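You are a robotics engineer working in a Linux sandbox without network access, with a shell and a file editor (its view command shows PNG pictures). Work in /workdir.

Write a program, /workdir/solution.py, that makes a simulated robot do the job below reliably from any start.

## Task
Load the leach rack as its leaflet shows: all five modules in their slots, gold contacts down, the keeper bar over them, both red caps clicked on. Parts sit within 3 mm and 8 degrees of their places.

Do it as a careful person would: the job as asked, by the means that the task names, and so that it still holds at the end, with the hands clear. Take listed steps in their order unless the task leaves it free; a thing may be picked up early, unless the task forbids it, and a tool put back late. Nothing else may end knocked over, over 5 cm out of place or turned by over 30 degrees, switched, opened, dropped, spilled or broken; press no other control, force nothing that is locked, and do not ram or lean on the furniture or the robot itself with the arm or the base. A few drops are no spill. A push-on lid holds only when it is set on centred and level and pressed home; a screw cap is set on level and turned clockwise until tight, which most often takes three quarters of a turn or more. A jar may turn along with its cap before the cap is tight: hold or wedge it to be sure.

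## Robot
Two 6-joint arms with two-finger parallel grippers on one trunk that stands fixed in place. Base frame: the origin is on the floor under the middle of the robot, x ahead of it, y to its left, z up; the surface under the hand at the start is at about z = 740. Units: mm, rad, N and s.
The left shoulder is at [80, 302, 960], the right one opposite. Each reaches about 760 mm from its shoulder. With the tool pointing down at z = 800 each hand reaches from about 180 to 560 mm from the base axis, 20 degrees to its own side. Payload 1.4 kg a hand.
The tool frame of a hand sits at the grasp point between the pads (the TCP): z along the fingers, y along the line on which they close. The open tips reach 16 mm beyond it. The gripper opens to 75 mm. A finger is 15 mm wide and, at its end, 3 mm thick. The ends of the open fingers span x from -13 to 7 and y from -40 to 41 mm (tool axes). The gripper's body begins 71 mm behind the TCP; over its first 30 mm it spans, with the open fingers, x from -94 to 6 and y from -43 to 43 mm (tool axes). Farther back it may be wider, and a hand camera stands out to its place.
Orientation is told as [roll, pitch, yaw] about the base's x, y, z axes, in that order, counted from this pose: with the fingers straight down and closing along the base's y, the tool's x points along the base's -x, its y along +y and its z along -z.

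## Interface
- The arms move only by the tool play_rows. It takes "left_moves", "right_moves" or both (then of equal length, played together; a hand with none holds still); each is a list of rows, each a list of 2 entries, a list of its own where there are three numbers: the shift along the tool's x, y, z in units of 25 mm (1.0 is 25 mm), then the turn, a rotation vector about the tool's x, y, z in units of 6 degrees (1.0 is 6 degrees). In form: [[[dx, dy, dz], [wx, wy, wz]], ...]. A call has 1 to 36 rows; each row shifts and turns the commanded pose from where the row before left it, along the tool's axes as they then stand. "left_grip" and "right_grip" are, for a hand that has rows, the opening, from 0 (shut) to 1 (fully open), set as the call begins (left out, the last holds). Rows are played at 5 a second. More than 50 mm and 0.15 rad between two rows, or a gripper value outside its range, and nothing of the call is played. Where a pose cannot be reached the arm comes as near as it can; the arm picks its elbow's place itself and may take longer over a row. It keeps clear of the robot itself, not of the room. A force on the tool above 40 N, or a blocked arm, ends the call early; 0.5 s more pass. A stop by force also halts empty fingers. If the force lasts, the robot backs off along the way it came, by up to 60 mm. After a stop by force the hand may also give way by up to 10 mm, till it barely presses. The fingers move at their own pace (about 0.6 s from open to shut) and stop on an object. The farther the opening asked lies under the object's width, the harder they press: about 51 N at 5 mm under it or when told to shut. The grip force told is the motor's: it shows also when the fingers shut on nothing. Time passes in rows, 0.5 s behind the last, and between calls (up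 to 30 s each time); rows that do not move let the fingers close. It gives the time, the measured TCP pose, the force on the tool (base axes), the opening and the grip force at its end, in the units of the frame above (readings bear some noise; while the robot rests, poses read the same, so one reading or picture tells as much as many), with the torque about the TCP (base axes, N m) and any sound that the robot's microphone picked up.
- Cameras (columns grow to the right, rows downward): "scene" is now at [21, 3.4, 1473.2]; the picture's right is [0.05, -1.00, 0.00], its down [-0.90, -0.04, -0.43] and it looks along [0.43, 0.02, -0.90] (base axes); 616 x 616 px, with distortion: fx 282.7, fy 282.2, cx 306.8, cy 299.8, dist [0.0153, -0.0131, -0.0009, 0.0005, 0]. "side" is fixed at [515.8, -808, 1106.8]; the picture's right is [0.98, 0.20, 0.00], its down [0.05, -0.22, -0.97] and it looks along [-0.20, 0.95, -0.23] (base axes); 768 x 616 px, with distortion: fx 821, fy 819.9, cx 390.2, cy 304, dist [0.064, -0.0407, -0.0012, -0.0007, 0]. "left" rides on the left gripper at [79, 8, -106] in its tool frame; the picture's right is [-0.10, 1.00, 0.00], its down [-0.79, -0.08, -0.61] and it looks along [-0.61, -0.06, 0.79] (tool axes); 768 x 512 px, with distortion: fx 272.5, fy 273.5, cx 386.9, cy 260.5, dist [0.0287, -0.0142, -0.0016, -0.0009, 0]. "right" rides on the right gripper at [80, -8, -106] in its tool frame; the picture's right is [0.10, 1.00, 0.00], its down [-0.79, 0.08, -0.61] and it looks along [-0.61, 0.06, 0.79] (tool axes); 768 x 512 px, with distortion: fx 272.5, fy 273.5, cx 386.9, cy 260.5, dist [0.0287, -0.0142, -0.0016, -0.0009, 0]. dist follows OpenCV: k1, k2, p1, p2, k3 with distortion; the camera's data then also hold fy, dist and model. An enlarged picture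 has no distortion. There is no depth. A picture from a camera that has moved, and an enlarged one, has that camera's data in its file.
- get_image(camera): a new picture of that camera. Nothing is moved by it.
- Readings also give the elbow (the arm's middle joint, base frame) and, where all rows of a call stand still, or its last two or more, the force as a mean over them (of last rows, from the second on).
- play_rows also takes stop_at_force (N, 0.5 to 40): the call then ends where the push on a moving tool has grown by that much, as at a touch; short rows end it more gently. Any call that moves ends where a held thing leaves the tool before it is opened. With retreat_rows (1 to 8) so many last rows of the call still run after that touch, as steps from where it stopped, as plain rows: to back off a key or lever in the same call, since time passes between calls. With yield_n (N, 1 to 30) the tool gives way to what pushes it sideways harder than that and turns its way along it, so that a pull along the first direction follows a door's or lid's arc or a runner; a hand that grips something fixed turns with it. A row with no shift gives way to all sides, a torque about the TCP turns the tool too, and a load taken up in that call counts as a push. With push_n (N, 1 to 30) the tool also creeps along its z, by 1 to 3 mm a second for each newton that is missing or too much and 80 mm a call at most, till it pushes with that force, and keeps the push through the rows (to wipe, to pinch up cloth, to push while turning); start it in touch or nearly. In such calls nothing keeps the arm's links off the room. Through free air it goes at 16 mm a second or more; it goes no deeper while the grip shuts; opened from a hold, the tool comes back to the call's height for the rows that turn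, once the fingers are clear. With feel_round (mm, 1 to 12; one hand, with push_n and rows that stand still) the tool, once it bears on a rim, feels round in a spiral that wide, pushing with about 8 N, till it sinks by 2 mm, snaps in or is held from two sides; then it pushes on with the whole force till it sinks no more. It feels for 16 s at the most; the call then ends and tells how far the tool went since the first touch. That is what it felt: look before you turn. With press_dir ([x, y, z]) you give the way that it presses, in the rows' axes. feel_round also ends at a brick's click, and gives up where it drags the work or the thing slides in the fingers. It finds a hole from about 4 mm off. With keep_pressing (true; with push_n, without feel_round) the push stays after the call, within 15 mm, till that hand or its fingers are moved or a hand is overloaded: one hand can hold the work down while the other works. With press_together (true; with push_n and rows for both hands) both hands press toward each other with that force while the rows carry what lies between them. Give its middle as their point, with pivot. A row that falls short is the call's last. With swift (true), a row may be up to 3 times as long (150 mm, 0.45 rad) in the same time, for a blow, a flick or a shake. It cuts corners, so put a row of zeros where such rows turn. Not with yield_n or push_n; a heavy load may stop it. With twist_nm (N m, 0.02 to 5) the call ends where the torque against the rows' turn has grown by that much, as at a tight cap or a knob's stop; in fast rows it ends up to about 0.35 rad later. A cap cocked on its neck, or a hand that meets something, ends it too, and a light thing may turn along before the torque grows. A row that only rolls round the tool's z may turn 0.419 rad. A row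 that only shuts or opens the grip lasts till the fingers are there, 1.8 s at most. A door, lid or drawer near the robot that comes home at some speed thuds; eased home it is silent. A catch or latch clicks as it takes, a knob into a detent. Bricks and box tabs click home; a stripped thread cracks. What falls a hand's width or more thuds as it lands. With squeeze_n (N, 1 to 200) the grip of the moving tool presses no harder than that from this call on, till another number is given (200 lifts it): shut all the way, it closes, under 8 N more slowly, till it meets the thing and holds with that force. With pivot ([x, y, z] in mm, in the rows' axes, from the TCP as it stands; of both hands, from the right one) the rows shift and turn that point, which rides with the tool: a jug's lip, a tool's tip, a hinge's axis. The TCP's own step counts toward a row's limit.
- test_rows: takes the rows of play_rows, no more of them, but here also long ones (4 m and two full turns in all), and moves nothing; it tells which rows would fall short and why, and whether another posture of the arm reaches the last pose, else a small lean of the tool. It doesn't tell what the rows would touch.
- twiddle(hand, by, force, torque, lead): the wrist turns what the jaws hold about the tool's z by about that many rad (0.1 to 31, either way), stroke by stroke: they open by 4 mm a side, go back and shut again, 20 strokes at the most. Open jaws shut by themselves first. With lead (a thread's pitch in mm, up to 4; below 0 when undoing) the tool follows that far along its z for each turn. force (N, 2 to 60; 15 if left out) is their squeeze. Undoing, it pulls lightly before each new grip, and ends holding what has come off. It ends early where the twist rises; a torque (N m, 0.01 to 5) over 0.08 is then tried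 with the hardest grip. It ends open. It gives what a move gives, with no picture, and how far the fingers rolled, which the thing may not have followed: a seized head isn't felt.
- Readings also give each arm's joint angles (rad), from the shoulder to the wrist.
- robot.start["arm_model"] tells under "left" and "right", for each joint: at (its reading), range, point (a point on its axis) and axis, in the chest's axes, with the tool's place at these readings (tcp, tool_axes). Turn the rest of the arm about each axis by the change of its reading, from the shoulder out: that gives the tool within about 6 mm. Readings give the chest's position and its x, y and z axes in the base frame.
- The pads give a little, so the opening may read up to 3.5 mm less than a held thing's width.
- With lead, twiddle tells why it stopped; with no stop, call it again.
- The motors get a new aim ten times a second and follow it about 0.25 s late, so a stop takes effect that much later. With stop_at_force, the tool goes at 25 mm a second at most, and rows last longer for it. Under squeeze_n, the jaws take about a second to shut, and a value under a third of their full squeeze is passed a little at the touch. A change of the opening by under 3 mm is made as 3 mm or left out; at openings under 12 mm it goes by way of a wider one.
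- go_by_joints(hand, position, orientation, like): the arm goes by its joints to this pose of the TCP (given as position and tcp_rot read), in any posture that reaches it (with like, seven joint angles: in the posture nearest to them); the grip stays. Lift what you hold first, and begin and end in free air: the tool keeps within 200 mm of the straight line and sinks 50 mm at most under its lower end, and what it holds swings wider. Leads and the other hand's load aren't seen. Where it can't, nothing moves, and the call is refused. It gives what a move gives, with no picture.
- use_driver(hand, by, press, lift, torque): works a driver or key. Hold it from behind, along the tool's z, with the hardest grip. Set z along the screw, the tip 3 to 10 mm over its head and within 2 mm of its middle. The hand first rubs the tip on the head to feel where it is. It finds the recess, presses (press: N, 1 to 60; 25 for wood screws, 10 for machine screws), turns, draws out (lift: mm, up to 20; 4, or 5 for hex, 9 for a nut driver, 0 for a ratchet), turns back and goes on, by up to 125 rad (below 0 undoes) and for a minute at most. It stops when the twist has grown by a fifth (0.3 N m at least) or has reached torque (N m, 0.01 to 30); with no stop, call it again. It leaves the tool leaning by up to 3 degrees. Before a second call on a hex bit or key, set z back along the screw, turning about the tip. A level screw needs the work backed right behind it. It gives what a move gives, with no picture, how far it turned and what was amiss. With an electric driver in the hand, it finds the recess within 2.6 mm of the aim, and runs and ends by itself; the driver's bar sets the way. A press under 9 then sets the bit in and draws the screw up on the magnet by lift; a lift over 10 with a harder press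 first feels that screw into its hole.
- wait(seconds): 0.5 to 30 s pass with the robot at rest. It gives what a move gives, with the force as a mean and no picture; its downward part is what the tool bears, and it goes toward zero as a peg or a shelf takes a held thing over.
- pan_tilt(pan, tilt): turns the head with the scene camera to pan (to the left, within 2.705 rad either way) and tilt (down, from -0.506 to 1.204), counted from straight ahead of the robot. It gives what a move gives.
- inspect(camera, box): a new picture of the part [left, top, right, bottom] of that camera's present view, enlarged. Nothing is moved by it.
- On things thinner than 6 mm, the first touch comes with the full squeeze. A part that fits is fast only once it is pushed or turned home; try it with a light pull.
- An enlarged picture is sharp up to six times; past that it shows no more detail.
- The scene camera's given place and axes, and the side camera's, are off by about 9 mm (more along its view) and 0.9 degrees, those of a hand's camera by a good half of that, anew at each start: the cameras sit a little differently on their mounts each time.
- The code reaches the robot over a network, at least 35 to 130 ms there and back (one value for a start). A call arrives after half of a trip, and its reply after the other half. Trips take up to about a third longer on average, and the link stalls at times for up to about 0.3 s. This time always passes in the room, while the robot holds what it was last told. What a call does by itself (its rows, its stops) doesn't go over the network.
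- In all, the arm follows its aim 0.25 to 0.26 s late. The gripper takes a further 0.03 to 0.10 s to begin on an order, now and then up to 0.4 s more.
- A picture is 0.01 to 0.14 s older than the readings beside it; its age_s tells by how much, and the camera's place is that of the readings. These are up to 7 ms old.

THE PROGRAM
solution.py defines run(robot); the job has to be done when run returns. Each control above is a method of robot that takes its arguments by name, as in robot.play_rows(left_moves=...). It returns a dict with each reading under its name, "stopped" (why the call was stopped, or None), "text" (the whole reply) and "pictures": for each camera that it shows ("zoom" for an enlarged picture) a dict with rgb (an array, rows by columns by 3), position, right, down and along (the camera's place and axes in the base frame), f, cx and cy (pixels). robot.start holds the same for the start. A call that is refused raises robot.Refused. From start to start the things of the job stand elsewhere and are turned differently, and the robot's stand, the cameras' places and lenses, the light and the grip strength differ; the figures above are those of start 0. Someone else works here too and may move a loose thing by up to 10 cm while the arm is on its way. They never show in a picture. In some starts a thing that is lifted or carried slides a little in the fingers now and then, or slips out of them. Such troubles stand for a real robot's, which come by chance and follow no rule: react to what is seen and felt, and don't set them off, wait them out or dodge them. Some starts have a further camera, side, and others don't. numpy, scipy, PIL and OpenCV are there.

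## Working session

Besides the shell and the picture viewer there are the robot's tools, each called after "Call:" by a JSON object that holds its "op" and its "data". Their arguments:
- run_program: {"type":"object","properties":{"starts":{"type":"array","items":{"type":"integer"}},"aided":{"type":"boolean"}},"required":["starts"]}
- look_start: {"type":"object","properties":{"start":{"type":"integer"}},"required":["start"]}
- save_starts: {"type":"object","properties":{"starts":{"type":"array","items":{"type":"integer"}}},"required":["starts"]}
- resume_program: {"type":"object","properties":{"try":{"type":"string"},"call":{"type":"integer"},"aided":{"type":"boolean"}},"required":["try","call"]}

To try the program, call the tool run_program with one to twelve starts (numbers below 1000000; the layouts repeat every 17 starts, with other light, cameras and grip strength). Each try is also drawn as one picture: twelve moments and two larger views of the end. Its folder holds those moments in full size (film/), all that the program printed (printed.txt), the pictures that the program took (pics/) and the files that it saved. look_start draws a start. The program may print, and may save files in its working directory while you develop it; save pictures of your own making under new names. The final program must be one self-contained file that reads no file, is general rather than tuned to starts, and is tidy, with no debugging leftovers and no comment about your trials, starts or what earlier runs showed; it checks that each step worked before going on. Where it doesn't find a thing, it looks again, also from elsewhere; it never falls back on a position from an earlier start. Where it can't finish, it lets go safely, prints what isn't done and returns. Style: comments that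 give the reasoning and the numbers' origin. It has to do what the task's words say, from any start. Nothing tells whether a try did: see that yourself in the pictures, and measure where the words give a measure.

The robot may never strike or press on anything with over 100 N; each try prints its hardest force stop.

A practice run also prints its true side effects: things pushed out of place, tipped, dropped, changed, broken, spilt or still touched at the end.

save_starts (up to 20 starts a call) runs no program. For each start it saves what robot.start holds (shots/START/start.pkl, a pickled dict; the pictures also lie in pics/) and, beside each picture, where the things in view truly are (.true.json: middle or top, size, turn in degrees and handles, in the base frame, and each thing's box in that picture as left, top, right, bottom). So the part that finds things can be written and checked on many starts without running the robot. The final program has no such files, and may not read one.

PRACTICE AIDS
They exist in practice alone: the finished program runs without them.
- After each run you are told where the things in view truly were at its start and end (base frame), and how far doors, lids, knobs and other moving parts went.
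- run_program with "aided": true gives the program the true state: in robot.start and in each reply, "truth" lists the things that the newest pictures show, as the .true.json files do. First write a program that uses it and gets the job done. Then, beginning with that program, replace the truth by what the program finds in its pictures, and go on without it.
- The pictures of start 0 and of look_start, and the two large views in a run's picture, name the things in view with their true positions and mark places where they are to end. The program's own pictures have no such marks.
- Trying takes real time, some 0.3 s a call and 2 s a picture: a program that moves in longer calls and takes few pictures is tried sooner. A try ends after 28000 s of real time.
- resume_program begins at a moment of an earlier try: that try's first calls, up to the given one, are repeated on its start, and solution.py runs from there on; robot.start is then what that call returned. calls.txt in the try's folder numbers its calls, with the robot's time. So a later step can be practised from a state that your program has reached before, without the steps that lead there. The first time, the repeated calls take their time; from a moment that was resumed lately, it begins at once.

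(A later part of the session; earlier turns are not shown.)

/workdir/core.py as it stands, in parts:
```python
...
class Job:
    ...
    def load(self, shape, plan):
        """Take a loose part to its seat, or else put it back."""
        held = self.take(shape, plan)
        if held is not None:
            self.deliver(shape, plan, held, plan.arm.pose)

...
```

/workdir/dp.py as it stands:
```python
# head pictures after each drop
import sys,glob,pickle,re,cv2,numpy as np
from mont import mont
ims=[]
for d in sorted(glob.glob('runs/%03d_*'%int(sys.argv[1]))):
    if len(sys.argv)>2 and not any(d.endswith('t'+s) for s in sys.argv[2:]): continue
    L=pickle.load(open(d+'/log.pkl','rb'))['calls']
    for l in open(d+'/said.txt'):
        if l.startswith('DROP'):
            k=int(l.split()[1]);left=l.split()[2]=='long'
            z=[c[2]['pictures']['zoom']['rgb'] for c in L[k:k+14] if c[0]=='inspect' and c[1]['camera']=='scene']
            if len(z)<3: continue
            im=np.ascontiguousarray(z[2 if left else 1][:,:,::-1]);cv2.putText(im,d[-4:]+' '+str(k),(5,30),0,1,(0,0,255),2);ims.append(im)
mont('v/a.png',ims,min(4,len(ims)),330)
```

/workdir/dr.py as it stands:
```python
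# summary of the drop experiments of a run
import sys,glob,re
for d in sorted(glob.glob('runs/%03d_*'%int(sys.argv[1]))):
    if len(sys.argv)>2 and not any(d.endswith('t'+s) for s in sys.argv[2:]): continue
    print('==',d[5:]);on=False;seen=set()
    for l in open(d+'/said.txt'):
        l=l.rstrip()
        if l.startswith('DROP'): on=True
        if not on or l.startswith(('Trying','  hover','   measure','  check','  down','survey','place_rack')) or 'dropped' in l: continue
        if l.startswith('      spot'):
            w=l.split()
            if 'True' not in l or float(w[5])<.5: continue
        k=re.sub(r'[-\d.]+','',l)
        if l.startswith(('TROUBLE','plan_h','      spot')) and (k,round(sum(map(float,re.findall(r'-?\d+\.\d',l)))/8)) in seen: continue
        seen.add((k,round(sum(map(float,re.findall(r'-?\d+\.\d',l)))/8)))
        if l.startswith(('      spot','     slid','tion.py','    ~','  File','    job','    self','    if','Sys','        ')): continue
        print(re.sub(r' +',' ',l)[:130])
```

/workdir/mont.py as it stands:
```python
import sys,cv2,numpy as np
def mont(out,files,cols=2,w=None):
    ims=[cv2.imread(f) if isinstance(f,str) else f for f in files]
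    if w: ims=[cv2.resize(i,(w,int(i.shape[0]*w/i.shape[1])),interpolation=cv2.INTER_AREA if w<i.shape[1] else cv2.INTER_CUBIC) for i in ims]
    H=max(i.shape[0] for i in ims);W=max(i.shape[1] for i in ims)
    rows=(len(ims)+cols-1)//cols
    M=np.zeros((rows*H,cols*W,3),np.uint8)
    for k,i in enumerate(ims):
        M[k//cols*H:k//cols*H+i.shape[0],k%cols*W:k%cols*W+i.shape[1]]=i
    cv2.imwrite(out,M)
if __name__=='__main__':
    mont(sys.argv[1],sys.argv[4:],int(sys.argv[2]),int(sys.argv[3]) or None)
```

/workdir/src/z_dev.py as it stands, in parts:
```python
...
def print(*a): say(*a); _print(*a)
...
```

Call:
{"op": "run_program", "data": {"starts": [905,911,913,915,917,918,919,920]}}

```text
start 905: the program ran to its end; ended at 378 s after 208 calls; force stops 0; side effects: none; picture: runs/039_start905/film.png
truly, at the start (base frame, mm): scrap module middle [440.0, 155.0, 764.0], turned 0.0 degrees; laptop scrap module middle [480.0, -110.0, 763.0], turned 0.0 degrees; scrap module middle [440.0, 200.0, 764.0], turned 0.0 degrees; laptop scrap module middle [480.0, -155.0, 763.0], turned 0.0 degrees; scrap module middle [440.0, 245.0, 764.0], turned 0.0 degrees; keeper bar middle [440.0, -208.0, 762.0], turned 86.0 degrees; post cap middle [402.0, -157.0, 756.0], turned 174.0 degrees; post cap middle [308.0, -21.0, 756.0], turned 44.0 degrees; folded scrub top middle [459.0, -424.0, 769.0], turned -89.0 degrees; folded scrub top middle [476.0, -419.0, 749.0], turned -91.0 degrees; rack kit board middle [440.0, 20.0, 749.0], turned -90.0 degrees; leach rack middle [470.0, 20.0, 776.0], turned -90.0 degrees; blue scrub top middle [470.0, 485.0, 758.0], its own corners (two of the hem, then the upper outer ends) [[387.0, 681.0, 742.0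], [254.0, 330.0, 741.0], [562.0, 264.0, 741.0], [531.0, 763.0, 747.0]], the middle of its top edge [585.0, 486.0, 752.0], 38% lying open
truly, at the end (base frame, mm): scrap module middle [426.0, 20.0, 771.0], turned -90.0 degrees; laptop scrap module middle [492.0, 20.0, 771.0], turned 90.0 degrees; scrap module middle [470.0, 19.0, 771.0], turned -90.0 degrees; laptop scrap module middle [448.0, 20.0, 771.0], turned 90.0 degrees; scrap module middle [514.0, 20.0, 771.0], turned -90.0 degrees; keeper bar middle [440.0, -208.0, 762.0], turned 86.0 degrees; post cap middle [402.0, -157.0, 756.0], turned 174.0 degrees; post cap middle [308.0, -21.0, 756.0], turned 44.0 degrees; folded scrub top middle [459.0, -424.0, 769.0], turned -89.0 degrees; folded scrub top middle [476.0, -419.0, 749.0], turned -91.0 degrees; blue scrub top middle [470.0, 485.0, 758.0], its own corners (two of the hem, then the upper outer ends) [[387.0, 681.0, 742.0], [254.0, 330.0, 741.0], [562.0, 264.0, 740.0], [531.0, 763.0, 747.0]], the middle of its top edge [585.0, 486.0, 752.0], 38% lying open
Trying again: dropped.
Trying again: the fingers missed the long module.
Trying again: dropped.
END enough

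start 911: the program ran to its end; ended at 364 s after 192 calls; force stops 0; side effects: none; picture: runs/039_start911/film.png
truly, at the start (base frame, mm): scrap module middle [440.0, 105.0, 764.0], turned 0.0 degrees; laptop scrap module middle [480.0, -160.0, 763.0], turned 0.0 degrees; scrap module middle [440.0, 150.0, 764.0], turned 0.0 degrees; laptop scrap module middle [480.0, -205.0, 763.0], turned 0.0 degrees; scrap module middle [440.0, 195.0, 764.0], turned 0.0 degrees; keeper bar middle [492.0, -263.0, 762.0], turned 99.0 degrees; post cap middle [354.0, -85.0, 756.0], turned -126.0 degrees; post cap middle [362.0, -148.0, 756.0], turned -117.0 degrees; folded scrub top middle [459.0, -474.0, 769.0], turned -89.0 degrees; folded scrub top middle [476.0, -469.0, 749.0], turned -91.0 degrees; rack kit board middle [440.0, -30.0, 749.0], turned -90.0 degrees; leach rack middle [470.0, -30.0, 776.0], turned -90.0 degrees; blue scrub top middle [470.0, 435.0, 758.0], its own corners (two of the hem, then the upper outer ends) [[387.0, 631.0, 742.0], [254.0, 280.0, 741.0], [563.0, 214.0, 741.0], [531.0, 713.0, 747.0]], the middle of its top edge [585.0, 436.0, 752.0], 38% lying open; leach rack leaflet middle [698.0, 7.0, 873.0], turned -92.0 degrees
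truly, at the end (base frame, mm): scrap module middle [514.0, -30.0, 771.0], turned 90.0 degrees; laptop scrap module middle [448.0, -30.0, 771.0], turned -90.0 degrees; scrap module middle [470.0, -30.0, 771.0], turned -90.0 degrees; laptop scrap module middle [492.0, -30.0, 771.0], turned 90.0 degrees; scrap module middle [426.0, -30.0, 771.0], turned -90.0 degrees; keeper bar middle [492.0, -263.0, 762.0], turned 99.0 degrees; post cap middle [354.0, -85.0, 756.0], turned -126.0 degrees; post cap middle [362.0, -148.0, 756.0], turned -117.0 degrees; folded scrub top middle [459.0, -474.0, 769.0], turned -89.0 degrees; blue scrub top middle [470.0, 435.0, 758.0], its own corners (two of the hem, then the upper outer ends) [[387.0, 631.0, 742.0], [254.0, 280.0, 741.0], [563.0, 214.0, 741.0], [531.0, 713.0, 747.0]], the middle of its top edge [585.0, 436.0, 752.0], 38% lying open; folded scrub top middle [476.0, -469.0, 749.0], turned -91.0 degrees
Trying again: dropped.
Trying again: dropped.
END enough

start 913: the program ran to its end; ended at 302 s after 171 calls; force stops 0; side effects: none; picture: runs/039_start913/film.png
truly, at the start (base frame, mm): scrap module middle [440.0, 205.0, 764.0], turned 0.0 degrees; laptop scrap module middle [480.0, -60.0, 763.0], turned 0.0 degrees; scrap module middle [440.0, 250.0, 764.0], turned 0.0 degrees; laptop scrap module middle [480.0, -105.0, 763.0], turned 0.0 degrees; scrap module middle [440.0, 295.0, 764.0], turned 0.0 degrees; keeper bar middle [306.0, -59.0, 762.0], turned 175.0 degrees; post cap middle [558.0, -102.0, 756.0], turned 65.0 degrees; post cap middle [525.0, -153.0, 756.0], turned 80.0 degrees; folded scrub top middle [459.0, -374.0, 769.0], turned -89.0 degrees; folded scrub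 top middle [476.0, -369.0, 749.0], turned -91.0 degrees; rack kit board middle [440.0, 70.0, 749.0], turned -90.0 degrees; leach rack middle [470.0, 70.0, 776.0], turned -90.0 degrees; blue scrub top middle [470.0, 535.0, 758.0], its own corners (two of the hem, then the upper outer ends) [[387.0, 731.0, 742.0], [254.0, 380.0, 741.0], [562.0, 314.0, 741.0], [531.0, 813.0, 747.0]], the middle of its top edge [585.0, 536.0, 752.0], 38% lying open
truly, at the end (base frame, mm): scrap module middle [514.0, 70.0, 771.0], turned -90.0 degrees; laptop scrap module middle [492.0, 70.0, 771.0], turned -90.0 degrees; scrap module middle [470.0, 70.0, 771.0], turned -90.0 degrees; laptop scrap module middle [448.0, 69.0, 771.0], turned 90.0 degrees; scrap module middle [426.0, 70.0, 771.0], turned -90.0 degrees; keeper bar middle [306.0, -59.0, 762.0], turned 175.0 degrees; post cap middle [558.0, -102.0, 756.0], turned 65.0 degrees; post cap middle [525.0, -153.0, 756.0], turned 80.0 degrees; folded scrub top middle [459.0, -374.0, 769.0], turned -89.0 degrees; folded scrub top middle [476.0, -369.0, 749.0], turned -91.0 degrees; blue scrub top middle [470.0, 535.0, 758.0], its own corners (two of the hem, then the upper outer ends) [[387.0, 731.0, 742.0], [254.0, 380.0, 741.0], [562.0, 314.0, 741.0], [531.0, 813.0, 747.0]], the middle of its top edge [585.0, 536.0, 752.0], 38% lying open
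Trying again: dropped.
Trying again: dropped.
END enough

start 915: the program ran to its end; ended at 356 s after 197 calls; force stops 0; side effects: none; picture: runs/039_start915/film.png
truly, at the start (base frame, mm): scrap module middle [440.0, 5.0, 764.0], turned 0.0 degrees; laptop scrap module middle [480.0, -260.0, 763.0], turned 0.0 degrees; scrap module middle [440.0, 50.0, 764.0], turned 0.0 degrees; laptop scrap module middle [480.0, -305.0, 763.0], turned 0.0 degrees; scrap module middle [440.0, 95.0, 764.0], turned 0.0 degrees; keeper bar middle [470.0, -362.0, 762.0], turned -90.0 degrees; post cap middle [329.0, 43.0, 757.0], turned -137.0 degrees; post cap middle [551.0, -309.0, 756.0], turned -28.0 degrees; folded scrub top middle [459.0, -574.0, 769.0], turned -89.0 degrees; folded scrub top middle [476.0, -569.0, 749.0], turned -91.0 degrees; blue scrub top middle [470.0, 335.0, 758.0], its own corners (two of the hem, then the upper outer ends) [[387.0, 531.0, 742.0], [254.0, 180.0, 741.0], [563.0, 114.0, 741.0], [531.0, 613.0, 747.0]], the middle of its top edge [585.0, 335.0, 752.0], 38% lying open; rack kit board middle [440.0, -130.0, 749.0], turned -90.0 degrees; leach rack middle [470.0, -130.0, 776.0], turned -90.0 degrees
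truly, at the end (base frame, mm): scrap module middle [514.0, -131.0, 772.0], turned 90.0 degrees; laptop scrap module middle [448.0, -130.0, 772.0], turned 90.0 degrees; scrap module middle [470.0, -130.0, 772.0], turned 90.0 degrees; laptop scrap module middle [492.0, -130.0, 772.0], turned 90.0 degrees; scrap module middle [427.0, -131.0, 772.0], turned -90.0 degrees; keeper bar middle [470.0, -362.0, 762.0], turned -90.0 degrees; post cap middle [329.0, 43.0, 757.0], turned -137.0 degrees; post cap middle [551.0, -310.0, 757.0], turned -28.0 degrees; folded scrub top middle [459.0, -574.0, 769.0], turned -89.0 degrees; blue scrub top middle [470.0, 335.0, 758.0], its own corners (two of the hem, then the upper outer ends) [[387.0, 531.0, 742.0], [254.0, 180.0, 741.0], [562.0, 114.0, 741.0], [531.0, 613.0, 747.0]], the middle of its top edge [585.0, 335.0, 752.0], 38% lying open; folded scrub top middle [476.0, -569.0, 749.0], turned -91.0 degrees; rack kit board middle [440.0, -130.0, 750.0], turned -90.0 degrees; leach rack middle [470.0, -130.0, 777.0], turned -90.0 degrees
Trying again: dropped.
Trying again: dropped.
END enough

start 917: the program ran to its end; ended at 299 s after 179 calls; force stops 0; side effects: none; picture: runs/039_start917/film.png
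truly, at the start (base frame, mm): scrap module middle [390.0, 155.0, 764.0], turned 0.0 degrees; laptop scrap module middle [430.0, -110.0, 763.0], turned 0.0 degrees; scrap module middle [390.0, 200.0, 764.0], turned 0.0 degrees; laptop scrap module middle [430.0, -155.0, 763.0], turned 0.0 degrees; scrap module middle [390.0, 245.0, 764.0], turned 0.0 degrees; keeper bar middle [420.0, -212.0, 762.0], turned -90.0 degrees; post cap middle [292.0, 11.0, 756.0], turned -36.0 degrees; post cap middle [408.0, -79.0, 756.0], turned 70.0 degrees; rack kit board middle [390.0, 20.0, 749.0], turned -90.0 degrees; leach rack middle [420.0, 20.0, 776.0], turned -90.0 degrees; blue scrub top middle [420.0, 485.0, 758.0], its own corners (two of the hem, then the upper outer ends) [[337.0, 681.0, 742.0], [204.0, 330.0, 741.0], [513.0, 264.0, 741.0], [481.0, 763.0, 747.0]], the middle of its top edge [535.0, 486.0, 752.0], 38% lying open; leach rack leaflet middle [661.0, 16.0, 873.0], turned -90.0 degrees
truly, at the end (base frame, mm): scrap module middle [464.0, 20.0, 771.0], turned -90.0 degrees; laptop scrap module middle [398.0, 20.0, 771.0], turned 90.0 degrees; scrap module middle [420.0, 20.0, 771.0], turned -90.0 degrees; laptop scrap module middle [442.0, 19.0, 771.0], turned 90.0 degrees; scrap module middle [376.0, 20.0, 771.0], turned -90.0 degrees; keeper bar middle [420.0, -212.0, 762.0], turned -90.0 degrees; post cap middle [292.0, 11.0, 756.0], turned -36.0 degrees; post cap middle [408.0, -79.0, 756.0], turned 70.0 degrees; folded scrub top middle [409.0, -424.0, 769.0], turned -89.0 degrees; folded scrub top middle [426.0, -419.0, 749.0], turned -91.0 degrees; blue scrub top middle [420.0, 485.0, 758.0], its own corners (two of the hem, then the upper outer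 ends) [[337.0, 681.0, 742.0], [204.0, 330.0, 741.0], [513.0, 264.0, 741.0], [481.0, 763.0, 747.0]], the middle of its top edge [535.0, 486.0, 752.0], 38% lying open; green scrub top middle [667.0, 505.0, 757.0], its own corners (two of the hem, then the upper outer ends) [[889.0, 312.0, 742.0], [825.0, 689.0, 742.0], [561.0, 778.0, 747.0], [575.0, 301.0, 744.0]], the middle of its top edge [552.0, 515.0, 742.0], 37% lying open
Trying again: dropped.
Trying again: dropped.
END enough

start 918: the program ran to its end; ended at 493 s after 229 calls; force stops 0; side effects: none; picture: runs/039_start918/film.png
truly, at the start (base frame, mm): scrap module middle [390.0, 205.0, 764.0], turned 0.0 degrees; laptop scrap module middle [430.0, -60.0, 763.0], turned 0.0 degrees; scrap module middle [390.0, 250.0, 764.0], turned 0.0 degrees; laptop scrap module middle [430.0, -105.0, 763.0], turned 0.0 degrees; scrap module middle [390.0, 295.0, 764.0], turned 0.0 degrees; keeper bar middle [275.0, -80.0, 762.0], turned -7.0 degrees; post cap middle [358.0, -68.0, 756.0], turned 126.0 degrees; post cap middle [308.0, 134.0, 757.0], turned 171.0 degrees; rack kit board middle [390.0, 70.0, 749.0], turned -90.0 degrees; leach rack middle [420.0, 70.0, 776.0], turned -90.0 degrees; blue scrub top middle [420.0, 535.0, 758.0], its own corners (two of the hem, then the upper outer ends) [[337.0, 731.0, 742.0], [204.0, 380.0, 741.0], [513.0, 314.0, 741.0], [481.0, 813.0, 747.0]], the middle of its top edge [535.0, 535.0, 752.0], 38% lying open; leach rack leaflet middle [676.0, 70.0, 873.0], turned -80.0 degrees
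truly, at the end (base frame, mm): scrap module middle [376.0, 71.0, 771.0], turned -90.0 degrees; laptop scrap module middle [442.0, 71.0, 771.0], turned -90.0 degrees; scrap module middle [420.0, 69.0, 771.0], turned -90.0 degrees; laptop scrap module middle [398.0, 70.0, 771.0], turned 90.0 degrees; scrap module middle [464.0, 70.0, 771.0], turned -90.0 degrees; keeper bar middle [275.0, -80.0, 762.0], turned -7.0 degrees; post cap middle [358.0, -68.0, 756.0], turned 126.0 degrees; post cap middle [308.0, 134.0, 757.0], turned 171.0 degrees; folded scrub top middle [409.0, -374.0, 769.0], turned -89.0 degrees; blue scrub top middle [420.0, 535.0, 758.0], its own corners (two of the hem, then the upper outer ends) [[337.0, 731.0, 742.0], [204.0, 380.0, 741.0], [513.0, 314.0, 741.0], [481.0, 813.0, 747.0]], the middle of its top edge [535.0, 535.0, 752.0], 38% lying open; folded scrub top middle [426.0, -369.0, 749.0], turned -91.0 degrees; rack kit board middle [390.0, 70.0, 749.0], turned -90.0 degrees; leach rack middle [420.0, 70.0, 776.0], turned -90.0 degrees
Trying again: dropped.
Trying again: dropped.
END enough

start 919: the program ran to its end; ended at 313 s after 179 calls; force stops 0; side effects: none; picture: runs/039_start919/film.png
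truly, at the start (base frame, mm): scrap module middle [490.0, 55.0, 764.0], turned 0.0 degrees; laptop scrap module middle [530.0, -210.0, 763.0], turned 0.0 degrees; scrap module middle [490.0, 100.0, 764.0], turned 0.0 degrees; laptop scrap module middle [530.0, -255.0, 763.0], turned 0.0 degrees; scrap module middle [490.0, 145.0, 764.0], turned 0.0 degrees; keeper bar middle [343.0, -215.0, 760.0], turned 23.0 degrees; post cap middle [643.0, -287.0, 748.0], turned -87.0 degrees; post cap middle [445.0, -289.0, 756.0], turned -164.0 degrees; folded scrub top middle [509.0, -524.0, 769.0], turned -89.0 degrees; folded scrub top middle [526.0, -519.0, 749.0], turned -91.0 degrees; rack kit board middle [490.0, -80.0, 749.0], turned -90.0 degrees; leach rack middle [520.0, -80.0, 776.0], turned -90.0 degrees; blue scrub top middle [520.0, 385.0, 758.0], its own corners (two of the hem, then the upper outer ends) [[437.0, 581.0, 742.0], [304.0, 230.0, 741.0], [613.0, 164.0, 741.0], [581.0, 663.0, 747.0]], the middle of its top edge [635.0, 385.0, 752.0], 38% lying open
truly, at the end (base frame, mm): scrap module middle [564.0, -81.0, 771.0], turned 90.0 degrees; laptop scrap module middle [542.0, -81.0, 771.0], turned 90.0 degrees; scrap module middle [520.0, -80.0, 771.0], turned 90.0 degrees; laptop scrap module middle [646.0, -170.0, 742.0], turned -100.0 degrees; scrap module middle [476.0, -80.0, 771.0], turned -90.0 degrees; keeper bar middle [343.0, -215.0, 760.0], turned 23.0 degrees; post cap middle [643.0, -287.0, 748.0], turned -87.0 degrees; post cap middle [445.0, -289.0, 756.0], turned -164.0 degrees; folded scrub top middle [509.0, -524.0, 769.0], turned -89.0 degrees; folded scrub top middle [526.0, -519.0, 749.0], turned -91.0 degrees; blue scrub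 top middle [520.0, 385.0, 758.0], its own corners (two of the hem, then the upper outer ends) [[437.0, 581.0, 742.0], [304.0, 230.0, 741.0], [613.0, 164.0, 741.0], [581.0, 663.0, 747.0]], the middle of its top edge [635.0, 385.0, 752.0], 38% lying open
Trying again: dropped.
Trying again: dropped.
Trying again: a short module lies out of reach.
Trying again: no short module is within reach.
Trying again: a short module lies out of reach.
Trying again: a short module lies out of reach.
Trying again: a short module lies out of reach.
Trying again: a short module lies out of reach.
Not finished: a short module lies out of reach. Not in place: 1 x short module, 1 x keeper bar, 2 x cap

start 920: the program ran to its end; ended at 343 s after 211 calls; force stops 0; side effects: none; picture: runs/039_start920/film.png
truly, at the start (base frame, mm): scrap module middle [440.0, 105.0, 764.0], turned 0.0 degrees; laptop scrap module middle [480.0, -160.0, 763.0], turned 0.0 degrees; scrap module middle [440.0, 150.0, 764.0], turned 0.0 degrees; laptop scrap module middle [480.0, -205.0, 763.0], turned 0.0 degrees; scrap module middle [440.0, 195.0, 764.0], turned 0.0 degrees; keeper bar middle [470.0, -262.0, 762.0], turned -90.0 degrees; post cap middle [355.0, 33.0, 757.0], turned 178.0 degrees; post cap middle [321.0, -119.0, 756.0], turned 122.0 degrees; rack kit board middle [440.0, -30.0, 749.0], turned -90.0 degrees; leach rack middle [470.0, -30.0, 776.0], turned -90.0 degrees; blue scrub top middle [470.0, 435.0, 758.0], its own corners (two of the hem, then the upper outer ends) [[387.0, 631.0, 742.0], [254.0, 280.0, 741.0], [563.0, 214.0, 741.0], [531.0, 713.0, 747.0]], the middle of its top edge [585.0, 436.0, 752.0], 38% lying open
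truly, at the end (base frame, mm): scrap module middle [514.0, -30.0, 771.0], turned 90.0 degrees; laptop scrap module middle [492.0, -30.0, 771.0], turned 90.0 degrees; scrap module middle [470.0, -29.0, 771.0], turned -90.0 degrees; laptop scrap module middle [481.0, -169.0, 756.0], turned 43.0 degrees; scrap module middle [426.0, -30.0, 771.0], turned -90.0 degrees; keeper bar middle [470.0, -262.0, 762.0], turned -90.0 degrees; post cap middle [355.0, 33.0, 757.0], turned 178.0 degrees; post cap middle [321.0, -119.0, 756.0], turned 122.0 degrees; folded scrub top middle [459.0, -474.0, 769.0], turned -89.0 degrees; folded scrub top middle [476.0, -469.0, 749.0], turned -91.0 degrees; blue scrub top middle [470.0, 435.0, 758.0], its own corners (two of the hem, then the upper outer ends) [[387.0, 631.0, 742.0], [254.0, 280.0, 741.0], [563.0, 214.0, 741.0], [531.0, 713.0, 747.0]], the middle of its top edge [585.0, 436.0, 752.0], 38% lying open
Trying again: dropped.
Trying again: dropped.
Trying again: a short module lies out of reach.
Trying again: a short module lies out of reach.
Trying again: a short module lies out of reach.
Trying again: a short module lies out of reach.
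Trying again: a short module lies out of reach.
Trying again: a short module lies out of reach.
Not finished: a short module lies out of reach. Not in place: 1 x short module, 1 x keeper bar, 2 x cap
```

```bash
cd /workdir && python dr.py 39 | grep -v "^ take" | grep -v " \(28\|15\) yaws" | cut -c1-120 | head -90; python dp.py 39
```

```text
== 039_start905
DROP 45 long module 10 21
plan_handover 5 s 3.3 [486.1 119.7 757.0 -4.2 -0.8 -26.4]
long module left 3.33 [486. 120. 757.] lean 22 [-4.1 0. 23. ] 40 yaws -26 19 1
 near [0.97] [-0.5 2.7 -4.6 -4.1 0.4 -0.2]
 sunk [3.4 0.6 6.4 1.3 0.8 -0.4] [0.3, -0.5, 2.8]
 opening 0.0
TROUBLE 103 the fingers missed the long module
long module left 3.91 [490. 121. 751.] lean 12 [-23.7 0. 22.6] 40 yaws -26 68 1
 near [0.89] [-1.6 -1.2 0.8 -5.4 1.5 -0.2]
 sunk [0.6 1.0 6.9 -0.8 0.6 0.2] [-3.5, 0.6, 3.6]
 opening 28.8
 opening 2.0
DROP 180 short module 8 19
END enough
== 039_start911
DROP 46 long module 4 25
DROP 129 short module 6 20
plan_handover 5 s 3.1 [468.7 -127.7 749.0 0.6 -0.2 3.8]
short module right 3.14 [ 469. -128. 749.] lean 12 [16.3 0. 22.6] 40 yaws 4 168 1
 near [0.95] [-0.4 -0.9 -2.7 -0.7 -0.4 -0.0]
 sunk [0.7 -0.6 5.7 -0.2 -0.5 -0.1] [2.2, 0.7, 4.5]
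 opening 28.8
 opening 2.2
END enough
== 039_start913
DROP 89 long module 10 17
DROP 124 short module 5 25
END enough
== 039_start915
DROP 98 long module 7 27
long module left 1.42 [437. 77. 755.] lean 11 [-3.5 5.3 16.5] 40 yaws 3 -90 1
 near [0.98] [-0.4 0.4 -4.5 0.5 -0.3 -0.3]
 sunk [1.9 0.3 6.8 0.3 0.7 -0.0] [0.4, -0.3, 3.2]
 opening 26.0
DROP 172 short module 8 19
END enough
== 039_start917
DROP 76 long module 9 18
DROP 148 short module 4 19
END enough
== 039_start918
DROP 44 long module 10 20
plan_handover 7 s 3.9 [453.9 196.9 750.3 0.4 0.5 -15.5]
long module left 3.91 [454. 197. 750.] lean 12 [-23.7 0. 22.6] 40 yaws -15 68 1
 near [0.98] [0.8 2.5 -4.6 -0.1 0.2 -0.2]
 sunk [0.9 0.1 8.1 -0.5 -0.3 -0.0] [0.0, -0.7, 4.1]
 opening 28.8
 opening 2.1
DROP 153 short module 8 19
plan_handover 8 s 3.2 [441.3 -36.8 749.1 -4.9 8.7 34.5]
short module left 3.19 [441. -37. 749.] lean 0 [-17. 0. 21.5] 40 yaws 34 180 1
 near [0.77] [-13.7 0.2 2.1 3.9 -15.3 -1.9]
plan_handover 5 s 2.1 [430.3 -44.0 753.4 3.4 -5.0 32.6]
short module right 2.07 [430. -44. 753.] lean 12 [16.3 0. 22.6] 40 yaws 33 168 1
 near [0.77] [8.3 2.6 -0.7 -2.4 13.9 1.3]
short module left 3.18 [436. -37. 754.] lean 0 [-17. 0. 21.5] 40 yaws 34 180 1
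 near [0.76] [-8.3 -2.7 -0.6 2.8 -15.0 -1.5]
short module right 2.05 [430. -44. 754.] lean 12 [16.3 0. 22.6] 40 yaws 32 168 1
 near [0.91] [10.4 2.8 -3.6 -3.0 17.4 1.6]
plan_handover 8 s 3.2 [438.0 -36.0 751.9 -3.8 10.1 34.2]
short module left 3.24 [438. -36. 752.] lean 0 [-17. 0. 21.5] 40 yaws 34 180 1
 near [0.82] [-1.2 -3.2 1.2 -1.4 -9.6 -0.0]
short module right 2.72 [439. -39. 753.] lean 22 [15.9 0. 23. ] 40 yaws 34 159 1
 near [0.93] [2.3 2.7 -2.8 1.7 9.7 0.1]
short module right 3.71 [439. -36. 750.] lean 22 [-24.1 0. 23. ] 40 yaws 34 -161 1
 near [0.94] [1.3 0.7 -1.3 -0.3 -0.2 -0.2]
 sunk [1.8 0.0 9.0 -0.1 -0.5 0.0] [0.2, 0.3, 1.2]
 opening 28.8
 opening 2.4
END enough
== 039_start919
DROP 85 long module 5 18
DROP 130 short module 10 19
TROUBLE 155 a short module lies out of reach
TROUBLE 159 no short module is within reach
Not finished: a short module lies out of reach. Not in place: 1 x short module, 1 x keeper bar, 2 x cap
== 039_start920
DROP 48 long module 8 25
DROP 181 short module 9 18
TROUBLE 187 a short module lies out of reach
Not finished: a short module lies out of reach. Not in place: 1 x short module, 1 x keeper bar, 2 x cap
```

View /workdir/v/a.png

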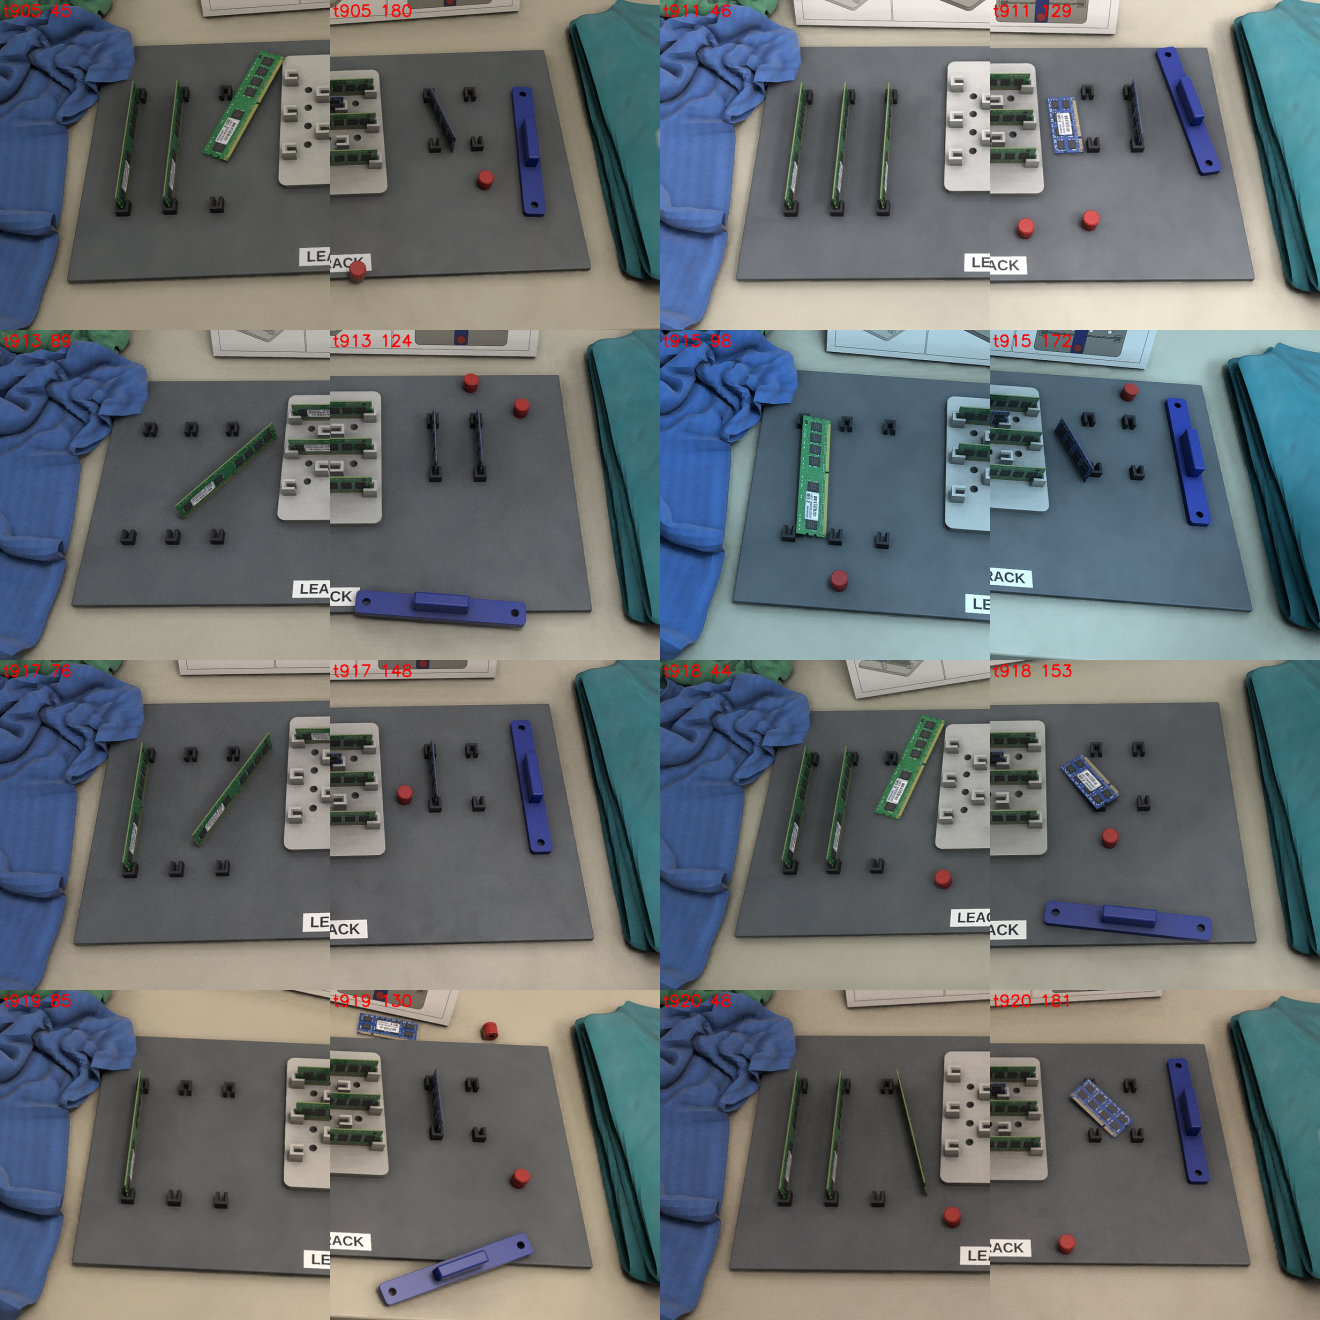

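```bash
cd /workdir && sed -n '/DROP 98/,/DROP 172/p' runs/039_start915/said.txt | grep -v "hover\|measure\|False.*\(keeper\|short\)\|spot.*\(keeper\|short\)" | cut -c1-130 | head -30; sed -n '/DROP 181/,+12p' runs/039_start920/said.txt | cut -c1-130
python - <<'EOF'
import pickle,cv2,numpy as np
from mont import mont
L=pickle.load(open('runs/039_start915/log.pkl','rb'))['calls']
ims=[]
for i,c in enumerate(L[103:126],104):
    if c[0]=='inspect':
        im=np.ascontiguousarray(c[2]['pictures']['zoom']['rgb'][:,:,::-1]);cv2.putText(im,str(i),(5,30),0,1,(0,0,255),2);ims.append(im)
ims.append(np.ascontiguousarray([c for c in L if c[0]=='inspect'][-1][2]['pictures']['zoom']['rgb'][:,:,::-1]))
print(len(ims));mont('v/a.png',ims[-9:],3,420)
EOF
```

```text
DROP 98 long module 7 27
TROUBLE 99 dropped
Trying again: dropped.
  check 101 long module 0.0 [0.]
      spot 103 long module True 0.99 [437.  77. 755.] 3 roll 18 1
      spot 103 long module False 0.54 [434.  69. 747.] 3 roll 0 0
survey 2 [('keeper bar', array([ 466., -362.,  747.])), ('long module', array([437.,  77., 755.])), ('short module', array([ 476.,
long module left 1.42 [437.  77. 755.] lean 11 [-3.5  5.3 16.5] 40 yaws 3 -90 1
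   near [0.98] [-0.4 0.4 -4.5 0.5 -0.3 -0.3]
   take 106 60 [0.1 17.5 60.3 0.3 0.1 0.1] [0.98 0.98] [-0.8 0.7 -3.6 -0.3 0.0 -0.4]
   take 108 0 [0.7 0.3 0.4 -0.3 0.5 -0.2] [0.99 0.97 0.99] [-0.7 0.2 -4.2 0.0 -0.5 -0.2]
   sunk [1.9 0.3 6.8 0.3 0.7 -0.0] [0.4, -0.3, 3.2]
   opening 26.0
  check 122 long module 0.0 [0.]
      spot 125 long module True 0.68 [343. -99. 759.] -92 roll -62 4
      spot 125 long module False 1.0 [349. -99. 747.] 90 roll 0 0
survey 2 [('keeper bar', array([ 466., -362.,  747.])), ('long module', array([349., -99., 747.])), ('short module', array([ 477.,
long module right 0.66 [349. -99. 747.] lean 12 [-3.7  0.  32.6] 28 yaws 90 90 2
   take 127 60 [-4.0 -2.1 58.8 -0.1 0.0 -0.1] [0.79 0.99] [3.8 1.7 0.2 0.3 0.0 -0.1]
   take 129 0 [1.9 -0.8 -0.8 0.0 -0.3 -0.3] [0.68 0.93 0.57] [2.7 1.7 0.5 0.1 -0.0 -0.0]
  down [-0.6 -0.3 0.1 0.3 -0.4 0.0] [0.1, 0.5, 4.7]
  check 144 long module 1.4 [1.]
short module right 0.65 [ 476. -306.  747.] lean 12 [-3.7  0.  32.6] 28 yaws -1 90 2
   take 146 60 [-0.3 0.1 59.4 -0.7 0.3 0.2] [0.92 0.9 ] [0.3 -0.3 0.1 0.8 -0.0 -0.2]
   take 148 0 [-0.6 -0.9 -0.9 0.2 -0.0 0.0] [0.63 0.9  0.51] [0.7 -0.4 0.4 0.7 -0.0 -0.2]
  down [0.2 0.1 0.6 0.3 0.0 -0.0] [1.4, 0.9, 4.2]
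  check 164 short module 0.7 [0.98]
short module right 0.55 [ 477. -261.  747.] lean 12 [-3.7  0.  32.6] 28 yaws 0 90 2
   take 166 60 [-0.2 0.0 60.0 -0.3 0.3 0.6] [0.84 0.87] [-0.0 -0.1 0.0 0.5 -0.0 -0.5]
   take 168 0 [-1.2 -1.2 -0.7 0.5 -0.2 0.4] [0.65 0.85 0.49] [1.2 -0.1 0.6 0.3 -0.0 -0.7]
DROP 181 short module 9 18
TROUBLE 182 dropped
Trying again: dropped.
  check 184 short module 3.8 [0.42]
      spot 185 keeper bar False 0.74 [ 457. -273.  748.] 178 roll 1 0
      spot 185 short module True 0.95 [ 466. -176.  756.] -136 roll -29 -12
      spot 185 short module False 0.77 [ 461. -176.  748.] 37 roll 0 0
      spot 187 long module True 0.01 [605. -97. 741.] -93 roll 2 0
      spot 187 long module False 0.01 [603. -97. 740.] 87 roll 0 0
survey 2 [('keeper bar', array([ 457., -273.,  748.])), ('short module', array([ 466., -176.,  756.])), ('cap', array([ 312., -126
TROUBLE 187 a short module lies out of reach
Trying again: a short module lies out of reach.
  check 188 short module 3.6 [0.42]
8
```

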